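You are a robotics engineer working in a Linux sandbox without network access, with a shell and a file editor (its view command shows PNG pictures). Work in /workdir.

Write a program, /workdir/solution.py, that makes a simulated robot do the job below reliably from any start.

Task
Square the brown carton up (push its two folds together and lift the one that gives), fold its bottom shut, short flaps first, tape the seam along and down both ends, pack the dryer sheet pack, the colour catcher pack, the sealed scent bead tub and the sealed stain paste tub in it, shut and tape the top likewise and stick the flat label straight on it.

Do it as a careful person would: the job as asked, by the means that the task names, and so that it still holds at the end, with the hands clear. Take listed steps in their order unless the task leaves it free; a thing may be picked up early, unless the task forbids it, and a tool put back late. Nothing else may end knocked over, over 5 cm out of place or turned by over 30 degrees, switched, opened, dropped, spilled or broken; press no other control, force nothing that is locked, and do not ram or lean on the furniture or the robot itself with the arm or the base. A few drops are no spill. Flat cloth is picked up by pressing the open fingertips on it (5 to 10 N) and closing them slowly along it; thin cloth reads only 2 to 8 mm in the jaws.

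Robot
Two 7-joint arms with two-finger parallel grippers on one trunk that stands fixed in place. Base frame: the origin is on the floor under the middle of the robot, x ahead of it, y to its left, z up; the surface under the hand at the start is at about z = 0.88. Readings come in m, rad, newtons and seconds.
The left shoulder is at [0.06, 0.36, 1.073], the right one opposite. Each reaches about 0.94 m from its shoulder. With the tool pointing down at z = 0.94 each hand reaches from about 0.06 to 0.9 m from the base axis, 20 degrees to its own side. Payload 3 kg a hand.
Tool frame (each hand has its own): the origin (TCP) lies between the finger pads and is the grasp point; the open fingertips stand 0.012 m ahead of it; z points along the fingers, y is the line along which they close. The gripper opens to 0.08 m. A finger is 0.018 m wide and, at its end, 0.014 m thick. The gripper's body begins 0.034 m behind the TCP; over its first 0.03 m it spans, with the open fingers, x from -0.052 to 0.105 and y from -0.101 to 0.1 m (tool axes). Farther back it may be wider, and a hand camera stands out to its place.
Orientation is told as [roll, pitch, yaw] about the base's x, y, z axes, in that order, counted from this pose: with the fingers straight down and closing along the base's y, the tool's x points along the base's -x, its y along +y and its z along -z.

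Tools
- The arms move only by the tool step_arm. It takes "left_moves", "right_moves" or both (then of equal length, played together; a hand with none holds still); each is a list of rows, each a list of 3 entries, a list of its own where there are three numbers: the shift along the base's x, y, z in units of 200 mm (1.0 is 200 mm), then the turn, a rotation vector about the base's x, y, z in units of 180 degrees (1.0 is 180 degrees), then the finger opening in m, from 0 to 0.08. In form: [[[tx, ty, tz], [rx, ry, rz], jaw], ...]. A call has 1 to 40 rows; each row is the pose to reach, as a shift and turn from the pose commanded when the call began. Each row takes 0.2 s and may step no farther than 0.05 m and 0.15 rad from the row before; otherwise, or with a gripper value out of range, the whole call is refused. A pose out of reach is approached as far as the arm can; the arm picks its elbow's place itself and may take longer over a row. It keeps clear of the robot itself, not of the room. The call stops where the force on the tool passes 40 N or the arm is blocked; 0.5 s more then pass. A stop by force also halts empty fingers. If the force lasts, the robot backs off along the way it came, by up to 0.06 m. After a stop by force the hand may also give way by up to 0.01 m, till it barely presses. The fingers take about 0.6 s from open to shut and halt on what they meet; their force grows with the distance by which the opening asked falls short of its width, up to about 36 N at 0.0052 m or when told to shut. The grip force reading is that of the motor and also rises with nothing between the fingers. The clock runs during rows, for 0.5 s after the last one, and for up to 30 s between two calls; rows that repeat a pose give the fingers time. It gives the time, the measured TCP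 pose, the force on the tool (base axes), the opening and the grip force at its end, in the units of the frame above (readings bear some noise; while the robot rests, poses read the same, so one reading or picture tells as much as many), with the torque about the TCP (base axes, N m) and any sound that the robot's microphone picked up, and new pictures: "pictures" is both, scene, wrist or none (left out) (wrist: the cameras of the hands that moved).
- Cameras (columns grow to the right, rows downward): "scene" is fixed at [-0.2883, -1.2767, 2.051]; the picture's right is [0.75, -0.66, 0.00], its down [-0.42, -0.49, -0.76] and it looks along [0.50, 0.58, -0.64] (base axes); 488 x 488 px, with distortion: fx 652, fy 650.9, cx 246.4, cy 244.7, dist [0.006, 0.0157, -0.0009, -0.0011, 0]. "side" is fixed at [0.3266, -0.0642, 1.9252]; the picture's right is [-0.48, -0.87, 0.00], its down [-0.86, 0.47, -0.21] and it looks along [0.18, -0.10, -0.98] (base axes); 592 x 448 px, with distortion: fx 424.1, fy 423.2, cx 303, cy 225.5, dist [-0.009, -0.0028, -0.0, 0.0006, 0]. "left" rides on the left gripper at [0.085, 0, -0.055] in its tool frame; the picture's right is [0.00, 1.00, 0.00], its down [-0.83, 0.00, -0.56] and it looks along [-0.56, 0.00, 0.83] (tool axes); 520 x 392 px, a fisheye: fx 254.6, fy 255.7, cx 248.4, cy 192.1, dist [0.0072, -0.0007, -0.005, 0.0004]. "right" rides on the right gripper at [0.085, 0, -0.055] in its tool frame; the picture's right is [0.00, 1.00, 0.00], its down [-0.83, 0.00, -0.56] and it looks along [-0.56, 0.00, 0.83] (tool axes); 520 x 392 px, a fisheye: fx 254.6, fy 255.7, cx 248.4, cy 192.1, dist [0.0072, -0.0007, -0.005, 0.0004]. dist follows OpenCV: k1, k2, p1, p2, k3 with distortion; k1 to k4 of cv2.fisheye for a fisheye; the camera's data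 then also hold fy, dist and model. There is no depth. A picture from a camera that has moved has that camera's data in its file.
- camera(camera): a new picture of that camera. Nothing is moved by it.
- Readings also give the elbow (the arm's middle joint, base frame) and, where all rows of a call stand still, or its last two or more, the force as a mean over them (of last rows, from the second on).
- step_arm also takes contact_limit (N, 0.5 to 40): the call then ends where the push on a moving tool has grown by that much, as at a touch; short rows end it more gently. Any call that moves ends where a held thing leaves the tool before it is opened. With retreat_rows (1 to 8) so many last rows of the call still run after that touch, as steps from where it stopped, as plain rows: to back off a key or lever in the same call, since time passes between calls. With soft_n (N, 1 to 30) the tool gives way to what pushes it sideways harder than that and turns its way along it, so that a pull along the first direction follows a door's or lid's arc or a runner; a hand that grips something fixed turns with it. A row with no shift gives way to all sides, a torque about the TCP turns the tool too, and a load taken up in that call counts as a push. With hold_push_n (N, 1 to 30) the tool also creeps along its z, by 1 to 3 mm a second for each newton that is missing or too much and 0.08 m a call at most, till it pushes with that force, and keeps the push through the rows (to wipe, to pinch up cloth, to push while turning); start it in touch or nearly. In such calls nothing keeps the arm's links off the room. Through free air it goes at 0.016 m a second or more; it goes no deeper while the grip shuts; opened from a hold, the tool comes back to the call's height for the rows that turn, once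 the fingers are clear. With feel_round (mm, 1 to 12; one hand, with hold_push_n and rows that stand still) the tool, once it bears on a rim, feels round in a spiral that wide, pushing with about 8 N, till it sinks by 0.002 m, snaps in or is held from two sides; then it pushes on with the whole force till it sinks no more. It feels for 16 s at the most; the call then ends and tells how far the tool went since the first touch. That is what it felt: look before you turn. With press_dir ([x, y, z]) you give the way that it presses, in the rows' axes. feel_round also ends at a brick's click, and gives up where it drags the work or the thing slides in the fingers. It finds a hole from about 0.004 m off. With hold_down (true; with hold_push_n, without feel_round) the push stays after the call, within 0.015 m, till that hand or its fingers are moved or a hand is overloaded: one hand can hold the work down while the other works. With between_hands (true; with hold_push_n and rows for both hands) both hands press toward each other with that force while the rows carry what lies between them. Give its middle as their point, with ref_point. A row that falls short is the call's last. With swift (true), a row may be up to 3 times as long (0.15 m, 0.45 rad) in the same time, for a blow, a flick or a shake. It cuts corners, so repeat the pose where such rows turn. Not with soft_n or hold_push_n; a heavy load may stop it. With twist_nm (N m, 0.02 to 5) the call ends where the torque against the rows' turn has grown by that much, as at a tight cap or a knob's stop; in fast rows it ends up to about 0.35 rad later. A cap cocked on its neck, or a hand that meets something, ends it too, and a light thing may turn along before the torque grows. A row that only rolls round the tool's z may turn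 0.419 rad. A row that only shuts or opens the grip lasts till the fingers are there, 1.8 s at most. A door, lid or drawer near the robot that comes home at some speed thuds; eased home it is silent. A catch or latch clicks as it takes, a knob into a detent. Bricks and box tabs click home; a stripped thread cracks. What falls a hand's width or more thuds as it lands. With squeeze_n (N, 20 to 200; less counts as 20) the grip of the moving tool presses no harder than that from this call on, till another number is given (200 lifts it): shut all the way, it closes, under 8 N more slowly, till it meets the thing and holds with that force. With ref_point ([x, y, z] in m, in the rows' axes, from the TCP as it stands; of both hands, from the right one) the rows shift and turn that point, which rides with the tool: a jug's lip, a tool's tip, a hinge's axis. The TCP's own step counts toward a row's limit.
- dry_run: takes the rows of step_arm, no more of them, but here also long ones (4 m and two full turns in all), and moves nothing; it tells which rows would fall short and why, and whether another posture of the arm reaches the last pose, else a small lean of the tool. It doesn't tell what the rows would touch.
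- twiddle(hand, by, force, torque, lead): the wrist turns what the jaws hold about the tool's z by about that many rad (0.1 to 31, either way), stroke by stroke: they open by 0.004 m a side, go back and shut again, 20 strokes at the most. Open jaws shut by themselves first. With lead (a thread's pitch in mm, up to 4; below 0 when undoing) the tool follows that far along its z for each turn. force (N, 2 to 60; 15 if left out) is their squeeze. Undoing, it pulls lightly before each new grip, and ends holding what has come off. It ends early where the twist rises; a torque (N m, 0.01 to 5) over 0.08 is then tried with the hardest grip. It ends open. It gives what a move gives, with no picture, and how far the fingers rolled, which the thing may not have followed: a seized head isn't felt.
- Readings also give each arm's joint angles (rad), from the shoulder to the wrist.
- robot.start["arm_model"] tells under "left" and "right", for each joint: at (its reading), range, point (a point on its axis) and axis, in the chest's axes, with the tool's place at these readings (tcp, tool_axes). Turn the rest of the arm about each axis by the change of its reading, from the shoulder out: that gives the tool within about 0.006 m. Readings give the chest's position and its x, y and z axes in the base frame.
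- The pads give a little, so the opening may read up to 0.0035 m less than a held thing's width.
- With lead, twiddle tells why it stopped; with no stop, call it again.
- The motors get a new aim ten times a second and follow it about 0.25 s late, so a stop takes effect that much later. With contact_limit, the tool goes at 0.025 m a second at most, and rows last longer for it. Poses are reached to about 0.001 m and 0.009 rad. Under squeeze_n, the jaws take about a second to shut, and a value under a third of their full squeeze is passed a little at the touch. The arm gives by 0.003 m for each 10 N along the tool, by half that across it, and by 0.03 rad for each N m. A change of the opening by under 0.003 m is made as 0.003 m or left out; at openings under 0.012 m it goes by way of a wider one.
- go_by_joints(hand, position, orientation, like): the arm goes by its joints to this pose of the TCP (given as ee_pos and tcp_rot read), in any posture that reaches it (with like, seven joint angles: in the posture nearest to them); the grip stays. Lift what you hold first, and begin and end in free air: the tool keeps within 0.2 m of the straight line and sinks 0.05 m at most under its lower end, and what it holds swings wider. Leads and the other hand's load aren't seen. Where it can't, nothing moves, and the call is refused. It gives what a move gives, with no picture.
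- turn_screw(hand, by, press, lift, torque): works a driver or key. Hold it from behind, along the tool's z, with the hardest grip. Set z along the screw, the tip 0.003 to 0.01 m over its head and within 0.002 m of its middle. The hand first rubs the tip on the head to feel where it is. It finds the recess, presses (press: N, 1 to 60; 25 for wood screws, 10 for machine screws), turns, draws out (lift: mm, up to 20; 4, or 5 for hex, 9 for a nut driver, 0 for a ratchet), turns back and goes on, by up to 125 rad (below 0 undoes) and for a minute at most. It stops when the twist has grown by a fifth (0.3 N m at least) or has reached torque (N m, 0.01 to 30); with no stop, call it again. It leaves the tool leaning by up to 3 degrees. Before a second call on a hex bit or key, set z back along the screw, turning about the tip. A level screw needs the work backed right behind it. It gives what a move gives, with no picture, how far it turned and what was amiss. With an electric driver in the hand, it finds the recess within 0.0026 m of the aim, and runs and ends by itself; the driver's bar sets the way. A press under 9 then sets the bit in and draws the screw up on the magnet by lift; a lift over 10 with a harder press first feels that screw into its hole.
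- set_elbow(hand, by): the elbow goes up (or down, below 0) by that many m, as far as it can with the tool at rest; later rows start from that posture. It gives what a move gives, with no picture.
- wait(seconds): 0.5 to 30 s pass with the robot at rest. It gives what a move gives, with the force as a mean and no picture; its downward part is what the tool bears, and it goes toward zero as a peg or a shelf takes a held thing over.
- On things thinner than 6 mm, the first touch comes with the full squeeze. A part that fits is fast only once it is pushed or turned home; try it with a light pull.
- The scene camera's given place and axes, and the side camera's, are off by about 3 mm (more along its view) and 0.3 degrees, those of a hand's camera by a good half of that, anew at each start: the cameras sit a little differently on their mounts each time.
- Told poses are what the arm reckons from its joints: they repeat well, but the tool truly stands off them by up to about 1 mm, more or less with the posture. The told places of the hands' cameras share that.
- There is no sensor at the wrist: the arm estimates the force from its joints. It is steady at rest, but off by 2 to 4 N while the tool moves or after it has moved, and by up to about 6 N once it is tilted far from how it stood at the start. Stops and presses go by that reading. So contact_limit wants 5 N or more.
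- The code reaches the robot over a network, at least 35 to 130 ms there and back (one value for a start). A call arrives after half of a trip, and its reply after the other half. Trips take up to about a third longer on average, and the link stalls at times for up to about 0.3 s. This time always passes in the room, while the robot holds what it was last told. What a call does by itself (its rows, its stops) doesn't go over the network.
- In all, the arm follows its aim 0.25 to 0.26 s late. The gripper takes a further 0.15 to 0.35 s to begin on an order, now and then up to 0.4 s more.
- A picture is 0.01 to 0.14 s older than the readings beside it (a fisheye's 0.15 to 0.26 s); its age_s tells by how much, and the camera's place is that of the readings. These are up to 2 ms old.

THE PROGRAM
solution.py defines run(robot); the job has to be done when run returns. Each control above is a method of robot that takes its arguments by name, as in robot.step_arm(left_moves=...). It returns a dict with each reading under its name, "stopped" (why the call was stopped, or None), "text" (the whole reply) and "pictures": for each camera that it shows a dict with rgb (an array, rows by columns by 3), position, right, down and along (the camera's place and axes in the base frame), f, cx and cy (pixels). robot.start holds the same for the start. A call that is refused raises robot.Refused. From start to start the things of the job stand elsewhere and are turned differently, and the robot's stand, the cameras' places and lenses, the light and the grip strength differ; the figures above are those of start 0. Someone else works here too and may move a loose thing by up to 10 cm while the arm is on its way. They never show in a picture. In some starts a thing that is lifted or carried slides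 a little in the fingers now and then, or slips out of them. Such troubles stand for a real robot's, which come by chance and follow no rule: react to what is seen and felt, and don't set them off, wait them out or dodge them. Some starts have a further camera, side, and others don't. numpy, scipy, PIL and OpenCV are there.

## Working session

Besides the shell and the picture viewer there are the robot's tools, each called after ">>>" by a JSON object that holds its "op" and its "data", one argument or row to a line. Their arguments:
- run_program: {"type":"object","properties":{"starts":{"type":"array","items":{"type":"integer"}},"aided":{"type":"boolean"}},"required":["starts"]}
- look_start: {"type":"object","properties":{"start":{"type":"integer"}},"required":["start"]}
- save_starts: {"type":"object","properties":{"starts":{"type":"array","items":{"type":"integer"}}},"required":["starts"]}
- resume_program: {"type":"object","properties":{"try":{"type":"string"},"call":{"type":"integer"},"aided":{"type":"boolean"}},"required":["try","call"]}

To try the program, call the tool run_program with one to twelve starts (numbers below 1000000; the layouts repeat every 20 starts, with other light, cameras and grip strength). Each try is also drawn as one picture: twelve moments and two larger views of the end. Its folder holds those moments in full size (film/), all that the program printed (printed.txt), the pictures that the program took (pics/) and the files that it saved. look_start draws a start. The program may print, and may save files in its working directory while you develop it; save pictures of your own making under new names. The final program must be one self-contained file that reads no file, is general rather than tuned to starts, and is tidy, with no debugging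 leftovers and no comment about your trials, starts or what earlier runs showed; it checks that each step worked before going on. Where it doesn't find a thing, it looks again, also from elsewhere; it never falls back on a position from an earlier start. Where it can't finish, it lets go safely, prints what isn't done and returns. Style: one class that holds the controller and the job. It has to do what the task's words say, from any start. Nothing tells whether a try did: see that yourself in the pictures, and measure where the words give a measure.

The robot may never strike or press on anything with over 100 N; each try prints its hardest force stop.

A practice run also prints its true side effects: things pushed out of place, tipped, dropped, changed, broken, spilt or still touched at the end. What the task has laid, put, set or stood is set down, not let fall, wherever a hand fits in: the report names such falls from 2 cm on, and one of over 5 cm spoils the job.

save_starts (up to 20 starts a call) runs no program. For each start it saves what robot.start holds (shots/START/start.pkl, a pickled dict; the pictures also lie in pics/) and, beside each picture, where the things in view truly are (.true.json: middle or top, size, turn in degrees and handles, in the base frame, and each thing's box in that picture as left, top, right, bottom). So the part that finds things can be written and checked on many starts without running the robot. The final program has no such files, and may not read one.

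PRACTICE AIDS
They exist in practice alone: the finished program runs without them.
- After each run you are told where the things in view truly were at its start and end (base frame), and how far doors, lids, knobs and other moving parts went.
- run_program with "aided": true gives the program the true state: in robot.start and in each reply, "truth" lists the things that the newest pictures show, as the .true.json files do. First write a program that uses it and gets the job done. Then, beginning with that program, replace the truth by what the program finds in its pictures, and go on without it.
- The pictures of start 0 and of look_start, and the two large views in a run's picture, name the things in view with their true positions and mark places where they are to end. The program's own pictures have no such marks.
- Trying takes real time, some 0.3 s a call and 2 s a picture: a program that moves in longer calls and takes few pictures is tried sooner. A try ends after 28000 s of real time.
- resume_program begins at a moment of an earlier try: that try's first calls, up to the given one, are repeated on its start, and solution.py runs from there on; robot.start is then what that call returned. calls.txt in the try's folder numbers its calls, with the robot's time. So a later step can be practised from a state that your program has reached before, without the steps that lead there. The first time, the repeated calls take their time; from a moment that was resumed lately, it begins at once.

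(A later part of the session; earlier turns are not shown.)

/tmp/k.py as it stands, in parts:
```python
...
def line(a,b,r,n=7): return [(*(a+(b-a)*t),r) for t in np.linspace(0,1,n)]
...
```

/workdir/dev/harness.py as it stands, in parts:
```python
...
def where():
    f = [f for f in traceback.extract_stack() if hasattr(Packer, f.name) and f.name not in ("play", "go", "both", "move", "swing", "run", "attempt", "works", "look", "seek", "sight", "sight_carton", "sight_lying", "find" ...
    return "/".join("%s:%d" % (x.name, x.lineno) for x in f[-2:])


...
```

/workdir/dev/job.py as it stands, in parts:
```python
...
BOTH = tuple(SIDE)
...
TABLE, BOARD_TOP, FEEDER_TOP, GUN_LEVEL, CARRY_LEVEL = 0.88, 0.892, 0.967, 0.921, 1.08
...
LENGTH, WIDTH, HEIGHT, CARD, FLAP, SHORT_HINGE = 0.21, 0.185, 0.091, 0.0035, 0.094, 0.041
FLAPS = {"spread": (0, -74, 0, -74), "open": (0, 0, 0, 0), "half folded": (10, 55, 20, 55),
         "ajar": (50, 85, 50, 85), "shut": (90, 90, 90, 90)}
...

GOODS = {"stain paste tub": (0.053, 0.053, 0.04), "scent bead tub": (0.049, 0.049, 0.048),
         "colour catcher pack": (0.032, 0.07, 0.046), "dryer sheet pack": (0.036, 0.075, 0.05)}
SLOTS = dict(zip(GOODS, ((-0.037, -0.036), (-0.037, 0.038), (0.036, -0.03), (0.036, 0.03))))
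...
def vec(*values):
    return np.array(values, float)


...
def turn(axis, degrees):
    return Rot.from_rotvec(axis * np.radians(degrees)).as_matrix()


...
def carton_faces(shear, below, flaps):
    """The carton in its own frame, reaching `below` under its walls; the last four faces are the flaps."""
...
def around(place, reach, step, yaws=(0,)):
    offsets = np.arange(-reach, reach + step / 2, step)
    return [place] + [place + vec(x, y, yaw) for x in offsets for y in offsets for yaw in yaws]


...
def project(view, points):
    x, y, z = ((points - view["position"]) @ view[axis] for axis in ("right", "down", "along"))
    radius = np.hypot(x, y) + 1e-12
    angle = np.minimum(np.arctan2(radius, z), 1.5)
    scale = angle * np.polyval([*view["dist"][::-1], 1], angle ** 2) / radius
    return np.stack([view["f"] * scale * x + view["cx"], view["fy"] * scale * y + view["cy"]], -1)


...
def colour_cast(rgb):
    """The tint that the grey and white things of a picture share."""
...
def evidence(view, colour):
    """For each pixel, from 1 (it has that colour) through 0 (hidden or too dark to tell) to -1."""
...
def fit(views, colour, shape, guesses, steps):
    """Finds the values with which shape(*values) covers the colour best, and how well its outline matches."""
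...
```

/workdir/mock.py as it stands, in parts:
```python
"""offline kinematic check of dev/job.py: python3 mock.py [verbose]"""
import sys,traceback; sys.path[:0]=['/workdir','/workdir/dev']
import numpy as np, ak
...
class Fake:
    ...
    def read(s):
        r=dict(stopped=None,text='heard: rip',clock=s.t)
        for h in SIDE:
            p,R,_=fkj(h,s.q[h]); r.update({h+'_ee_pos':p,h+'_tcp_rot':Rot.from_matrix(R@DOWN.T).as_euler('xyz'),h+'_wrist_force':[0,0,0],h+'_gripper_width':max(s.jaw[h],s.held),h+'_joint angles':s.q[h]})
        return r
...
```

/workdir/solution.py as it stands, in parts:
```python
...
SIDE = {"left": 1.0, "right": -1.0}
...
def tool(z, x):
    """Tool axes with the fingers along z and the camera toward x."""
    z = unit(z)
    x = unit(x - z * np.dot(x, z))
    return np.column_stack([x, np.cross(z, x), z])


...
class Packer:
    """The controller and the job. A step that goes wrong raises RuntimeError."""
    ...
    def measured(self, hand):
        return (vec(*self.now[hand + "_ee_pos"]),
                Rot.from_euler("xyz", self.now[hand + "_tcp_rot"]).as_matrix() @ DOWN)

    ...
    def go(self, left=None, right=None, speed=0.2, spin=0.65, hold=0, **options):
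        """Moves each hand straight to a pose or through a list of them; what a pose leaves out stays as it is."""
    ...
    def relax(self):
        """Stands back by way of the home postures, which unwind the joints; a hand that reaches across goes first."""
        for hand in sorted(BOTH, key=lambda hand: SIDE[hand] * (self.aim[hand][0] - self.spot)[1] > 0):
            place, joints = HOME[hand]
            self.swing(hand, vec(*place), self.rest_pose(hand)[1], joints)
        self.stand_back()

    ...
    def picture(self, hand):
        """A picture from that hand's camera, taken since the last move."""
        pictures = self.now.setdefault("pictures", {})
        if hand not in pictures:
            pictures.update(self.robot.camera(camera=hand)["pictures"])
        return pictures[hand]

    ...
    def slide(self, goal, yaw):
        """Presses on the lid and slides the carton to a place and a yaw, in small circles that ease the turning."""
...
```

```bash
cd /workdir && cmp solution.py runs/087_start108/solution.py && ls runs/087_start104 runs/087_start104/film && ls runs/087_start104/pics | grep png | tr '\n' ' ' && cat runs/087_start104/pics/$(ls runs/087_start104/pics | grep json | tail -1) && cat walls.py
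```

```text
runs/087_start104:
calls.txt
film
film.png
pics
printed.txt
solution.py

runs/087_start104/film:
00_0s.png
01_43s.png
02_93s.png
03_136s.png
04_174s.png
05_244s.png
06_315s.png
07_436s.png
08_542s.png
09_758s.png
10_887s.png
11_1030s.png
000_left.png 000_right.png 000_scene.png 000_side.png 002_left.png 003_right.png 006_left.png 008_left.png 009_right.png 017_left.png 018_right.png 044_left.png 045_right.png 062_left.png 063_right.png 080_left.png 081_right.png 094_left.png 095_right.png 097_right.png 100_right.png 103_right.png 112_left.png 132_left.png 133_right.png 147_left.png 148_right.png 151_right.png 154_right.png 156_right.png 165_left.png 185_left.png 186_right.png 197_left.png 198_right.png 213_left.png 214_right.png 222_left.png 223_right.png 225_left.png 227_left.png 228_right.png 231_right.png 234_right.png 236_right.png 238_right.png 240_right.png 250_right.png 254_left.png 255_right.png 258_right.png 260_right.png 262_right.png 265_right.png 267_right.png 276_right.png 281_left.png 282_right.png 285_right.png 287_right.png 289_right.png 291_right.png 293_right.png 303_right.png 307_left.png 308_right.png 311_right.png 313_right.png 315_right.png 317_right.png 320_right.png 329_right.png 336_left.png 337_right.png 348_left.png 349_right.png 363_left.png 364_right.png 375_left.png 376_right.png 378_right.png 381_right.png 383_right.png 391_left.png 408_left.png 409_right.png 422_left.png 423_right.png 425_right.png 428_right.png 430_right.png 439_left.png 457_left.png 458_right.png 468_left.png 469_right.png 471_left.png 492_right.png {"position": [0.6168, -0.244, 1.1582], "right": [-0.1869, -0.9824, -0.0019], "down": [-0.5753, 0.1079, 0.8108], "along": [-0.7963, 0.1527, -0.5854], "f": 254.6, "cx": 248.4, "cy": 192.1, "fy": 255.7, "dist": [0.0072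, -0.0007, -0.005, 0.0004], "model": "fisheye", "age_s": 0.158}import sys,pickle,glob,numpy as np,cv2
sys.path.insert(0,'dev')
from job import *
d=sorted(glob.glob(f'runs/{sys.argv[1]}*'))[-1]
S=pickle.load(open(d+'/shots.pkl','rb')); F=pickle.load(open(d+'/fits.pkl','rb'))
rows=[]
seen=set()
for n,idx,vs,col,lay,best,match in F:
    if col!='card' or len(best)!=8 or len(idx)!=2 or n in seen or n not in eval(sys.argv[2]): continue
    seen.add(n)
    level=lay[0][1][0][0][2]-SHORT_HINGE
    ims=[]
    for k,v,s in zip(idx,vs,(1,-1)):
        view=dict(S[k][2],**v)
        u,w=np.meshgrid(np.arange(-0.1,0.1,0.0005),np.arange(0.06,-0.06,-0.0005))
        P=vec(*best[:2],level)+np.stack([-s*u,0*u+s*(LENGTH/2+CARD),w],-1)@turn(Z,best[2]).T
        im=cv2.remap(view['rgb'],project(view,P).astype(np.float32),None,cv2.INTER_CUBIC).astype(float)
        im=np.clip(im*150/np.median(im[...,0]),0,255).astype(np.uint8)
        for z in range(-40,41,10): cv2.line(im,(0,120-2*z),(8+8*(z==0),120-2*z),(0,255,255),1)
        cv2.putText(im,str(n),(20,14),0,0.5,(255,255,0),1)
        ims.append(im)
    rows.append(np.vstack(ims))
cv2.imwrite('v/m.png',np.hstack(rows)[...,::-1])
```

```bash
cd /workdir && cat > dev/verify.py <<'EOF'
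"""unfolds end wall | lid | end wall along the seam, bottom and top, from the pictures of plain runs"""
import sys,glob,json,re,os; sys.path[:0]=['/workdir/dev']
from job import *
from multiprocessing import Pool
def load(d,n,h,cast=None):
    f=f'{d}/pics/{n:03d}_{h}'; v={k:(np.array(x) if isinstance(x,list) else x) for k,x in json.load(open(f+'.json')).items()}
    v['rgb']=cv2.imread(f+'.png')[:,:,::-1].copy(); clear=np.ones((392,520),bool); clear[300:]=0
    return dict(v,cast=colour_cast(v['rgb']) if cast is None else cast,clear=clear)
def one(d):
    cv2.setNumThreads(1)
    N=sorted((int(m[1]),m[2]) for f in os.listdir(d+'/pics') if (m:=re.match(r'(\d+)_(left|right)\.png',f)))
    pairs=[n for n,h in N if h=='left' and (n+1,'right') in N]
    cast={h:load(d,0,h)['cast'] for h in BOTH}; out=[]; txt=d.split('start')[1]
    for cand,below,want in ((pairs[9:13],FLAP,0),(pairs[-2:-5:-1],CARD/2,42)):
        level=TABLE+below+HEIGHT/2
        for n in cand:
            V=[load(d,n,'left',cast['left']),load(d,n+1,'right',cast['right'])]
            c=(V[0]['position']+V[1]['position'])/2
            shape=lambda x,y,yaw:[(1,vec(x,y,level)+carton_faces(0,below,FLAPS['shut'])@turn(Z,yaw).T)]
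            b,m=fit(V,'card',shape,around(vec(c[0]+.02,c[1],want),.04,.04,(0,-20,20,42)),(.008,.008,4))
            if abs(b[2]-want)<10 and m>.55: break
        else: txt+=' NOFIT'
        k=1400; t,u=np.meshgrid(np.arange(-.1085-.09,.1085+.09,1/k),np.arange(-.036,.036,1/k)); E=LENGTH/2+CARD
        P=vec(*b[:2],level)+np.stack([u,np.clip(t,-E,E),HEIGHT/2+CARD/2-np.maximum(np.abs(t)-E,0)],-1)@turn(Z,b[2]).T
        ims=[cv2.remap(v['rgb'],project(v,P).astype(np.float32),None,cv2.INTER_CUBIC).astype(float) for v in V]
        im=np.where((t>0)[...,None],ims[0],ims[1])
        for part in (t<-E,(t>=-E)&(t<=0),(t>0)&(t<=E),t>E): im[part]*=170/np.median(im[part&(np.abs(u)>.027)][:,0])
        im=np.clip(im,0,255).astype(np.uint8)
        for s in (-1,1):
            for z in range(0,91,10): x=int((s*(E+z/1000)+.1985)*k); cv2.line(im,(x,0),(x,6+10*(z==0)),(0,255,255),1)
        cv2.putText(im,d.split('start')[1]+(' bottom' if below==FLAP else ' top'),(200,12),0,.45,(0,0,0),1)
        out.append(np.pad(im,((0,4),(0,6),(0,0))))
        seam=vec(*b[:2],level)+np.array([[0,a,HEIGHT/2+CARD/2] for a in np.arange(-.095,.096,.005)])@turn(Z,b[2]).T
        ev=np.array([cv2.remap(evidence(dict(v,clear=1),'tape'),project(v,seam[None]).astype(np.float32),None,cv2.INTER_LINEAR)[0] for v in V])
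        txt+=' | call %d yaw %.0f taped L%.2f R%.2f any %.2f weakest %.2f'%(n,b[2],*(ev>0).mean(1),(ev.max(0)>0).mean(),ev.max(0).min())
    return np.hstack(out),txt
with Pool() as p: R=p.map(one,sorted(glob.glob(f'runs/{sys.argv[1]}*')))
print('\n'.join(t for _,t in R)); cv2.imwrite('v/m.png',np.vstack([i for i,_ in R])[...,::-1])
EOF
time python3 dev/verify.py 087
```

```text
102 | call 194 yaw -0 taped L1.00 R1.00 any 1.00 weakest 1.00 | call 474 yaw 42 taped L0.82 R1.00 any 1.00 weakest 1.00
104 | call 197 yaw 0 taped L1.00 R1.00 any 1.00 weakest 1.00 | call 457 yaw 38 taped L0.85 R1.00 any 1.00 weakest 1.00
105 | call 195 yaw -0 taped L1.00 R1.00 any 1.00 weakest 1.00 | call 457 yaw 38 taped L0.64 R1.00 any 1.00 weakest 1.00
106 | call 197 yaw -1 taped L1.00 R1.00 any 1.00 weakest 1.00 | call 457 yaw 40 taped L0.77 R1.00 any 1.00 weakest 1.00
108 | call 196 yaw 6 taped L1.00 R1.00 any 1.00 weakest 1.00 | call 480 yaw 41 taped L0.64 R1.00 any 1.00 weakest 1.00
109 | call 210 yaw 5 taped L1.00 R1.00 any 1.00 weakest 0.98 | call 468 yaw 39 taped L0.67 R1.00 any 1.00 weakest 1.00
111 | call 196 yaw -0 taped L1.00 R1.00 any 1.00 weakest 1.00 | call 456 yaw 38 taped L0.85 R1.00 any 1.00 weakest 1.00
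113 | call 195 yaw -0 taped L1.00 R1.00 any 1.00 weakest 1.00 | call 455 yaw 38 taped L0.82 R1.00 any 1.00 weakest 1.00
114 | call 200 yaw -0 taped L1.00 R1.00 any 1.00 weakest 1.00 | call 461 yaw 37 taped L0.64 R1.00 any 1.00 weakest 1.00
116 | call 197 yaw 0 taped L1.00 R1.00 any 1.00 weakest 1.00 | call 458 yaw 40 taped L0.69 R1.00 any 1.00 weakest 0.99
117 | call 197 yaw -1 taped L1.00 R1.00 any 1.00 weakest 1.00 | call 475 yaw 40 taped L0.62 R1.00 any 1.00 weakest 1.00
118 | call 197 yaw 1 taped L1.00 R1.00 any 1.00 weakest 1.00 | call 527 yaw 39 taped L0.79 R1.00 any 1.00 weakest 1.00
real	0m4.992s
user	0m8.507s
sys	0m0.557s
```

View /workdir/v/m.png

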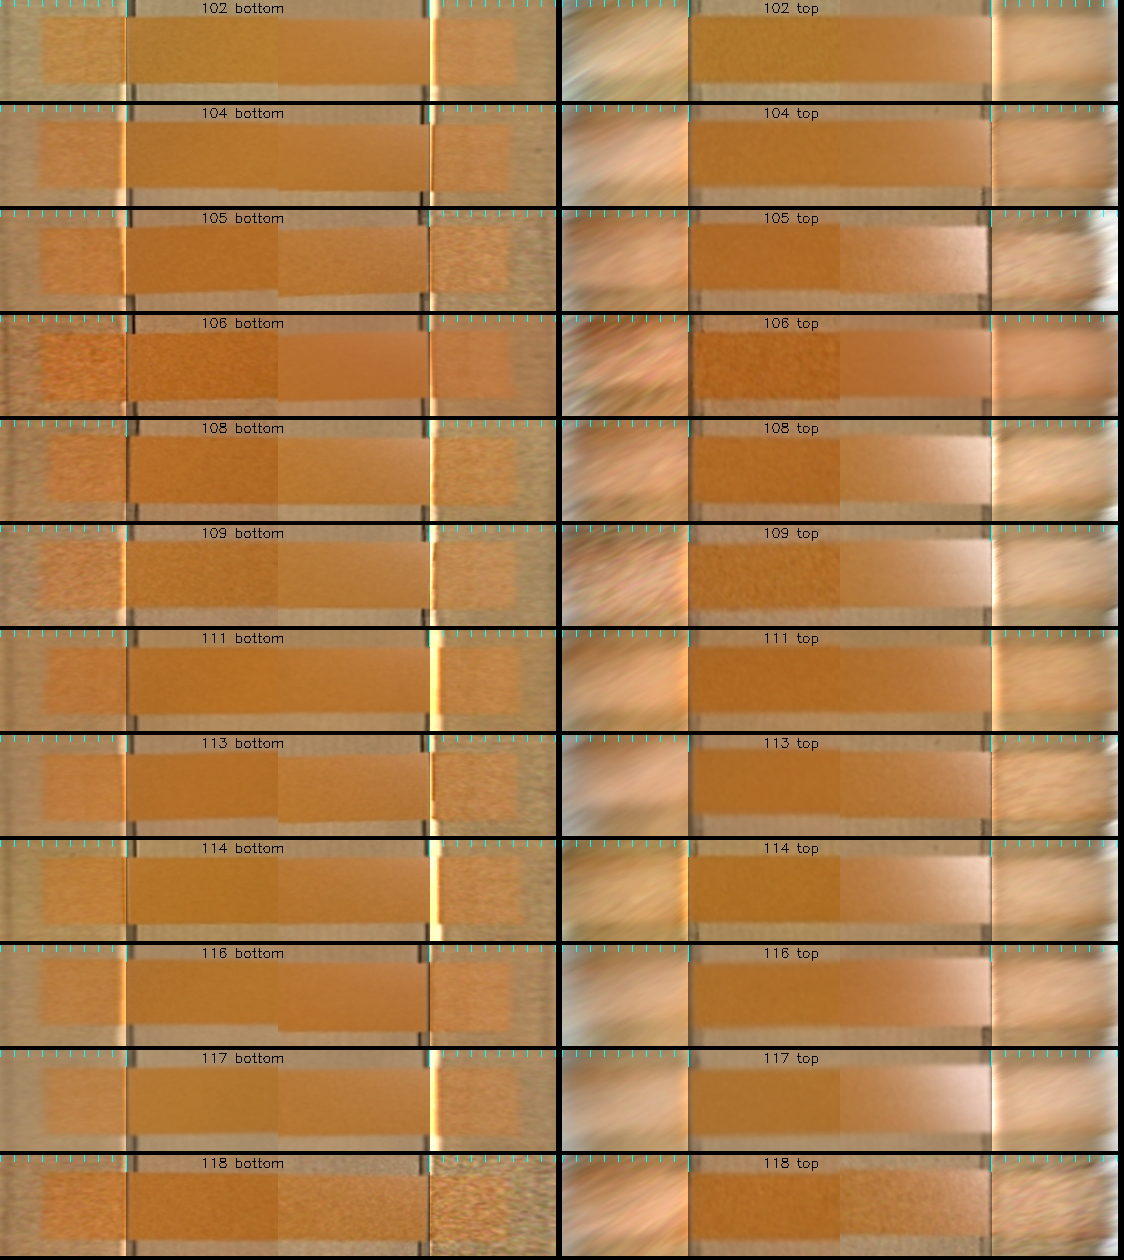

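```bash
cd /workdir && cat > dev/verify2.py <<'EOF'
import sys,glob,json,re,os; sys.path[:0]=['/workdir/dev']
from job import *
def load(d,n,h):
    f=f'{d}/pics/{n:03d}_{h}'; v={k:(np.array(x) if isinstance(x,list) else x) for k,x in json.load(open(f+'.json')).items()}
    return dict(v,rgb=cv2.imread(f+'.png')[:,:,::-1].copy(),clear=1)
def norm(im): return np.clip(im*(175/np.percentile(im[...,0],70)),0,255).astype(np.uint8)
def crop(im,c,w,h,W,H):
    return norm(cv2.resize(cv2.getRectSubPix(im,(w,h),(float(c[0]),float(c[1]))),(W,H),interpolation=cv2.INTER_CUBIC))
T=[]
for d in sorted(glob.glob(f'runs/{sys.argv[1]}*')):
    N=sorted((int(m[1]),m[2]) for f in os.listdir(d+'/pics') if (m:=re.match(r'(\d+)_(left|right)\.png',f)))
    pairs=[n for n,h in N if h=='left' and (n+1,'right') in N]
    last=load(d,*N[-1]); sc=load(d,0,'scene'); film=cv2.imread(sorted(glob.glob(d+'/film/*'))[-1])[:,:,::-1].copy()
    c=vec(*(last['position']+vec(-.085,.055,0))[:2],.93); q=c-sc['position']
    px=np.array([sc['cx'],sc['cy']])+sc['f']*vec(q@sc['right'],q@sc['down'])/(q@sc['along'])
    best=None
    for n in pairs[-12:-5]:
        v=load(d,n,'left'); v['cast']=colour_cast(load(d,0,'left')['rgb']); s=(evidence(v,'dryer sheet pack')[60:260,190:330]>0).sum()*(evidence(v,'scent bead tub')[60:260,190:330]>0).sum()
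        if best is None or s>best[0]: best=(s,v)
    tile=np.hstack([crop(last['rgb'],(250,100),290,200,232,160),crop(film,px,130,130,160,160),crop(best[1]['rgb'],(245,150),190,190,160,160)])
    cv2.putText(tile,d.split('start')[1],(2,14),0,.55,(255,255,0),2); T.append(np.pad(tile,((0,4),(0,6),(0,0))))
cv2.imwrite('v/m.png',np.vstack([np.hstack(T[i:i+3]) for i in range(0,len(T),3)])[...,::-1])
EOF
python3 dev/verify2.py 087
```

```text
(no output)
```

View /workdir/v/m.png

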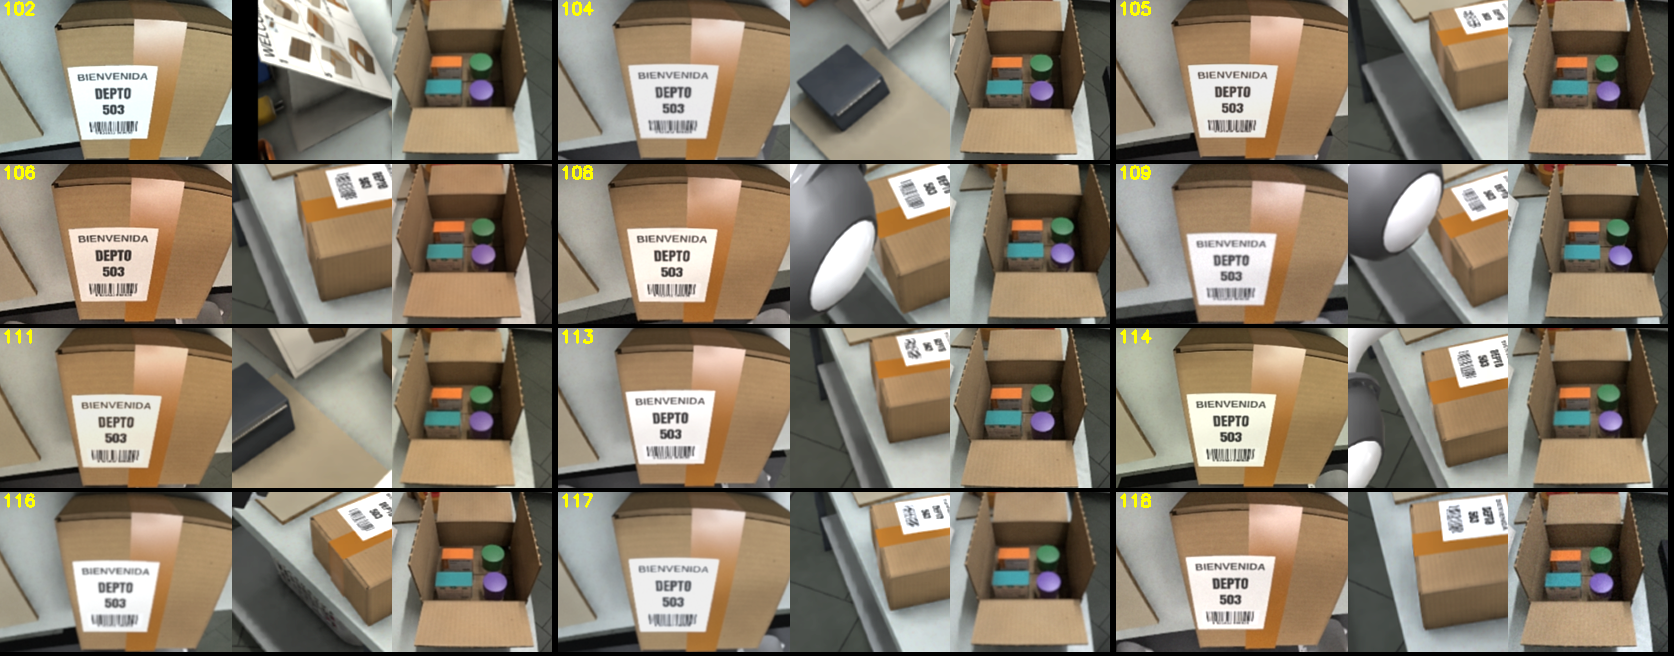

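```bash
cd /workdir && python3 - <<'EOF'
s=open('dev/verify.py').read()
a=s.index("        k=1400"); b=s.index("    return np.hstack(out),txt")
s=s[:a]+'''        k=1400; u,t=np.meshgrid(np.arange(-.06,.06,1/k),np.arange(0,.09,1/k)); E=LENGTH/2+CARD
        for v,sg in zip(V,(1,-1)):
            P=vec(*b[:2],level)+np.stack([u,0*u+sg*E,HEIGHT/2-t],-1)@turn(Z,b[2]).T
            im=cv2.GaussianBlur(cv2.remap(v['rgb'],project(v,P).astype(np.float32),None,cv2.INTER_CUBIC).astype(np.float32),(0,0),2)
            c=np.log((im[...,0]+2)/(im[...,2]+2)); side=np.abs(u)>.035; c-=np.median(c[side&(t<.06)])
            txt+=' | '+' '.join('%.2f'%c[(np.abs(u)<.015)&(np.abs(t-z)<.004)].mean() for z in (.008,.018,.028,.038,.048))
            g=cv2.cvtColor(np.clip(70+c*600,0,255).astype(np.uint8),cv2.COLOR_GRAY2RGB)
            for z in range(0,91,10): cv2.line(g,(0,int(z*k/1000)),(6,int(z*k/1000)),(0,255,255),1)
            cv2.putText(g,d.split('start')[1],(10,12),0,.45,(255,255,0),1); out.append(np.pad(g,((0,4),(0,6),(0,0))))
'''+s[b:]
s=s.replace("((pairs[9:13],FLAP,0),(pairs[-2:-5:-1],CARD/2,42))","((pairs[-2:-5:-1],CARD/2,42),)")
s=s.replace("np.vstack([i for i,_ in R])","np.vstack([np.hstack([i for i,_ in R[k:k+4]]) for k in range(0,len(R),4)])")
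open('dev/verify3.py','w').write(s)
EOF
python3 dev/verify3.py 087
```

```text
102 | 0.06 0.02 0.00 -0.00 -0.01 | 0.00 -0.04 -0.06 -0.07 -0.08
104 | 0.09 0.05 0.04 0.04 0.03 | -0.02 -0.09 -0.11 -0.12 -0.13
105 | -0.03 -0.04 -0.05 -0.06 -0.06 | -0.02 -0.06 -0.07 -0.07 -0.06
106 | 0.07 0.02 0.01 0.01 0.01 | -0.11 -0.12 -0.13 -0.12 -0.14
108 | -0.02 -0.06 -0.07 -0.07 -0.07 | -0.05 -0.07 -0.08 -0.08 -0.07
109 | -0.01 -0.05 -0.05 -0.05 -0.05 | 0.06 -0.05 -0.06 -0.06 -0.02
111 | 0.10 0.03 0.02 0.02 0.02 | 0.02 -0.07 -0.09 -0.09 -0.09
113 | 0.07 0.03 0.02 0.01 0.00 | -0.06 -0.09 -0.10 -0.10 -0.11
114 | -0.05 -0.08 -0.09 -0.08 -0.09 | 0.05 -0.06 -0.06 -0.07 -0.06
116 | -0.03 -0.06 -0.06 -0.07 -0.08 | -0.04 -0.07 -0.08 -0.08 -0.08
117 | -0.04 -0.06 -0.06 -0.07 -0.07 | -0.00 -0.07 -0.07 -0.06 -0.04
118 | 0.03 0.02 0.03 0.01 -0.01 | -0.04 -0.09 -0.08 -0.07 -0.06
```

View /workdir/v/m.png

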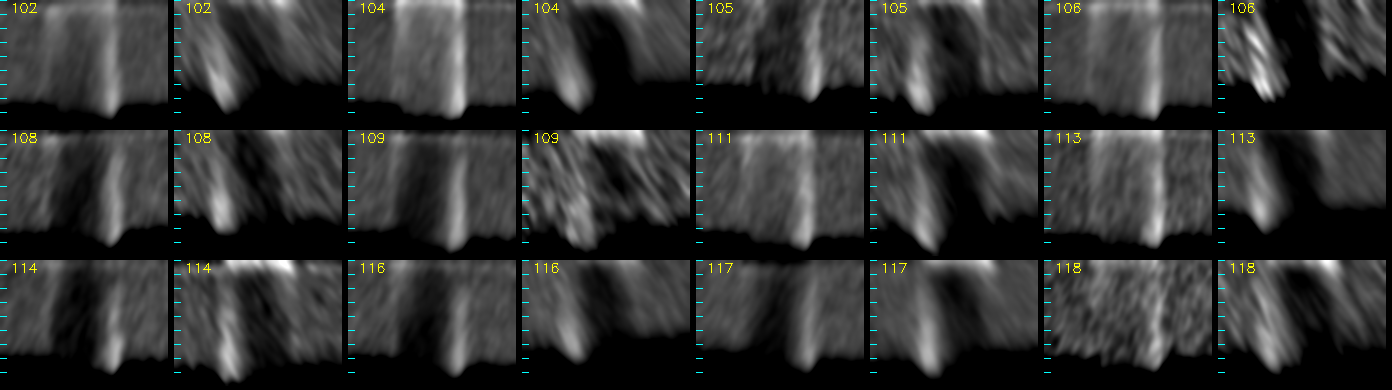

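```bash
cd /workdir && cp solution.py dev/final.py && tail -1 runs/087_start104/calls.txt runs/087_start109/calls.txt 2>/dev/null || (tail -n1 runs/087_start104/calls.txt; tail -n1 runs/087_start109/calls.txt)
python3 - <<'EOF'
job=open('/workdir/dev/final.py').read().split('\ndef run(robot):')[0]
open('/workdir/solution.py','w').write(job+'''
def run(robot):
    c = Packer(robot)
    near = c.measured("right")[0][0] < 0.46
    c.spot, c.centre, c.yaw = (vec(.45, -.27, TABLE), vec(.451, -.254, 0), 80.) if near else (vec(.617, -.167, TABLE), vec(.585, -.153, 0), 82.)
    c.below = CARD / 2
    c.centre[2] = TABLE + c.below + HEIGHT / 2
    c.go(*((vec(*p[:2], TABLE + .34),) for p, _ in c.aim.values()))
    c.relax()
    for h in BOTH:
        c.cast[h], c.mount[h] = colour_cast(c.picture(h)["rgb"]), np.zeros(3)
    c.slide(c.spot, 0)
    c.go(*((c.centre + vec(0, SIDE[h] * .23, .15), turn(X, SIDE[h] * 5) @ tool(-SIDE[h] * Y, Z)) for h in BOTH))
    cv2.imwrite("ends.png", np.hstack([c.picture(h)["rgb"] for h in BOTH])[..., ::-1])
''')
EOF
```

```text
441 1029.5 s camera
452 1067.6 s camera
```

>>> {"op": "resume_program", "data": {
  "try": "087_start104",
  "call": 440
}}

```text
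start 104: the program ran to its end; ended at 1084 s after 20 calls; force stops 0; side effects: none; picture: runs/088_start104/film.png
truly, at the start (base frame, m): brown carton middle [0.437, -0.205, 0.882], turned -78.0 degrees; dryer sheet pack middle [0.47, 0.125, 0.917], turned -90.0 degrees; brown carton inside top [0.398, -0.214, 0.976], turned -78.0 degrees; colour catcher pack middle [0.47, 0.015, 0.915], turned -90.0 degrees; sealed scent bead tub middle [0.39, 0.125, 0.916], turned -90.0 degrees; sealed stain paste tub middle [0.39, 0.015, 0.912], turned -90.0 degrees; flat label middle [0.59, 0.07, 0.967], turned -90.0 degrees; label feeder middle [0.616, 0.07, 0.929], turned -90.0 degrees; supplies work board middle [0.515, 0.07, 0.886], turned -90.0 degrees; brown carton back wall middle [0.475, -0.386, 0.892], turned to 178.0 degrees (shut 90.0, open 0.0); brown carton back top flap middle [0.566, -0.367, 0.892], turned to 0.0 degrees (shut 90.0, open 0.0); brown carton back bottom flap middle [0.385, -0.405, 0.892], turned to 0.0 degrees (shut 90.0, open 0.0); carton leaflet middle [0.756, -0.266, 1.013], turned -90.0 degrees; red tape gun middle [0.512, -0.601, 0.921], turned 8.0 degrees; brown carton left top flap middle [0.521, -0.175, 0.889], turned to 0.0 degrees (shut 90.0, open 0.0); brown carton left wall middle [0.434, -0.193, 0.889], turned to 2.0 degrees (shut 90.0, open 0.0)
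truly, at the end (base frame, m): brown carton middle [0.703, -0.165, 0.927], turned -95.0 degrees; dryer sheet pack middle [0.567, -0.19, 0.912], turned -5.0 degrees; brown carton inside top [0.61, -0.156, 0.888], turned -95.0 degrees; colour catcher pack middle [0.574, -0.116, 0.91], turned -6.0 degrees; sealed scent bead tub middle [0.645, -0.204, 0.911], turned -139.0 degrees; sealed stain paste tub middle [0.655, -0.12, 0.907], turned -146.0 degrees; flat label middle [0.65, -0.163, 0.975], turned 174.0 degrees; label feeder middle [0.616, 0.07, 0.929], turned -90.0 degrees; brown carton left wall middle [0.619, -0.05, 0.927], turned to 89.9 degrees (shut 90.0, open 0.0); brown carton right wall middle [0.599, -0.263, 0.927], turned to 89.9 degrees (shut 90.0, open 0.0); brown carton left top flap middle [0.615, -0.097, 0.969], turned to 89.9 degrees (shut 90.0, open 0.0); brown carton right top flap middle [0.604, -0.216, 0.969], turned to 89.9 degrees (shut 90.0, open 0.0); supplies work board middle [0.515, 0.07, 0.886], turned -90.0 degrees; carton leaflet middle [0.799, -0.267, 1.013], turned -93.0 degrees; brown carton back top flap middle [0.562, -0.152, 0.973], turned to 90.2 degrees (shut 90.0, open 0.0); brown carton left bottom flap middle [0.615, -0.097, 0.885], turned to 89.7 degrees (shut 90.0, open 0.0)
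truly, parts that move: brown carton back wall turns from 90 (shut) to 0 (open) degrees: 178 at the start, 47.6 to 178 on the way, 90.1 at the end; brown carton back top flap turns from 90 (shut) to 0 (open) degrees: 0 at the start, -1.4 to 90.3 on the way, 90.2 at the end; brown carton back bottom flap turns from 90 (shut) to 0 (open) degrees: 0 at the start, -0.6 to 90.3 on the way, 90 at the end; brown carton left top flap turns from 90 (shut) to 0 (open) degrees: 0 at the start, -121.2 to 90.4 on the way, 89.9 at the end; brown carton left wall turns from 90 (shut) to 0 (open) degrees: 2 at the start, 2 to 132.4 on the way, 89.9 at the end; brown carton front top flap turns from 90 (shut) to 0 (open) degrees: 0 at the start, -3.6 to 90.3 on the way, 90.2 at the end; brown carton left bottom flap turns from 90 (shut) to 0 (open) degrees: 0 at the start, 0 to 90 on the way, 89.7 at the end; brown carton front bottom flap turns from 90 (shut) to 0 (open) degrees: 0 at the start, -0.6 to 90.3 on the way, 90 at the end
```

>>> {"op": "resume_program", "data": {
  "try": "087_start109",
  "call": 451
}}

```text
start 109: the program ran to its end; ended at 1119 s after 20 calls; force stops 0; side effects: none; picture: runs/089_start109/film.png
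truly, at the start (base frame, m): brown carton middle [0.608, -0.086, 0.882], turned -85.0 degrees; dryer sheet pack middle [0.637, 0.229, 0.917], turned -90.0 degrees; brown carton inside top [0.568, -0.089, 0.976], turned -85.0 degrees; colour catcher pack middle [0.636, 0.119, 0.915], turned -90.0 degrees; sealed scent bead tub middle [0.557, 0.229, 0.916], turned -90.0 degrees; sealed stain paste tub middle [0.556, 0.119, 0.912], turned -90.0 degrees; flat label middle [0.757, 0.173, 0.967], turned -90.0 degrees; brown carton left bottom flap middle [0.518, -0.081, 0.889], turned to 0.0 degrees (shut 90.0, open 0.0); brown carton front bottom flap middle [0.516, -0.094, 0.882], turned to 0.0 degrees (shut 90.0, open 0.0); brown carton left wall middle [0.607, -0.073, 0.889], turned to 2.0 degrees (shut 90.0, open 0.0); brown carton back bottom flap middle [0.531, -0.278, 0.892], turned to 0.0 degrees (shut 90.0, open 0.0); supplies work board middle [0.682, 0.173, 0.886], turned -90.0 degrees; brown carton right bottom flap middle [0.536, -0.29, 0.885], turned to -0.0 degrees (shut 90.0, open 0.0); label feeder middle [0.783, 0.173, 0.929], turned -90.0 degrees; brown carton back wall middle [0.623, -0.27, 0.892], turned to 178.0 degrees (shut 90.0, open 0.0); brown carton right wall middle [0.624, -0.283, 0.885], turned to 2.0 degrees (shut 90.0, open 0.0)
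truly, at the end (base frame, m): brown carton middle [0.713, -0.166, 0.927], turned -90.0 degrees; dryer sheet pack middle [0.578, -0.205, 0.912], turned 180.0 degrees; brown carton inside top [0.618, -0.166, 0.888], turned -90.0 degrees; colour catcher pack middle [0.581, -0.13, 0.91], turned 0.0 degrees; sealed scent bead tub middle [0.658, -0.212, 0.911], turned -44.0 degrees; sealed stain paste tub middle [0.66, -0.127, 0.907], turned -151.0 degrees; flat label middle [0.661, -0.163, 0.975], turned 180.0 degrees; red tape gun middle [0.666, -0.488, 0.921], turned 1.0 degrees; brown carton left wall middle [0.618, -0.059, 0.927], turned to 89.9 degrees (shut 90.0, open 0.0); brown carton right wall middle [0.619, -0.273, 0.927], turned to 89.9 degrees (shut 90.0, open 0.0); brown carton left top flap middle [0.618, -0.106, 0.969], turned to 90.0 degrees (shut 90.0, open 0.0); brown carton right top flap middle [0.618, -0.226, 0.969], turned to 90.0 degrees (shut 90.0, open 0.0); tape gun work board middle [0.673, -0.488, 0.886], turned -89.0 degrees; supplies work board middle [0.682, 0.173, 0.886], turned -90.0 degrees; label feeder middle [0.783, 0.173, 0.929], turned -90.0 degrees; brown carton left bottom flap middle [0.618, -0.106, 0.885], turned to 89.7 degrees (shut 90.0, open 0.0)
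truly, parts that move: brown carton left bottom flap turns from 90 (shut) to 0 (open) degrees: 0 at the start, 0 to 90 on the way, 89.7 at the end; brown carton front bottom flap turns from 90 (shut) to 0 (open) degrees: 0 at the start, 0 to 90.3 on the way, 90 at the end; brown carton left wall turns from 90 (shut) to 0 (open) degrees: 2 at the start, 2 to 133.2 on the way, 89.9 at the end; brown carton back bottom flap turns from 90 (shut) to 0 (open) degrees: 0 at the start, 0 to 90.3 on the way, 90 at the end; brown carton right bottom flap turns from 90 (shut) to 0 (open) degrees: -0 at the start, -0 to 90 on the way, 89.8 at the end; brown carton back wall turns from 90 (shut) to 0 (open) degrees: 178 at the start, 46.8 to 178 on the way, 90.1 at the end; brown carton right wall turns from 90 (shut) to 0 (open) degrees: 2 at the start, 2 to 133.2 on the way, 89.9 at the end; brown carton left top flap turns from 90 (shut) to 0 (open) degrees: 0 at the start, -122.5 to 91.7 on the way, 90 at the end
```

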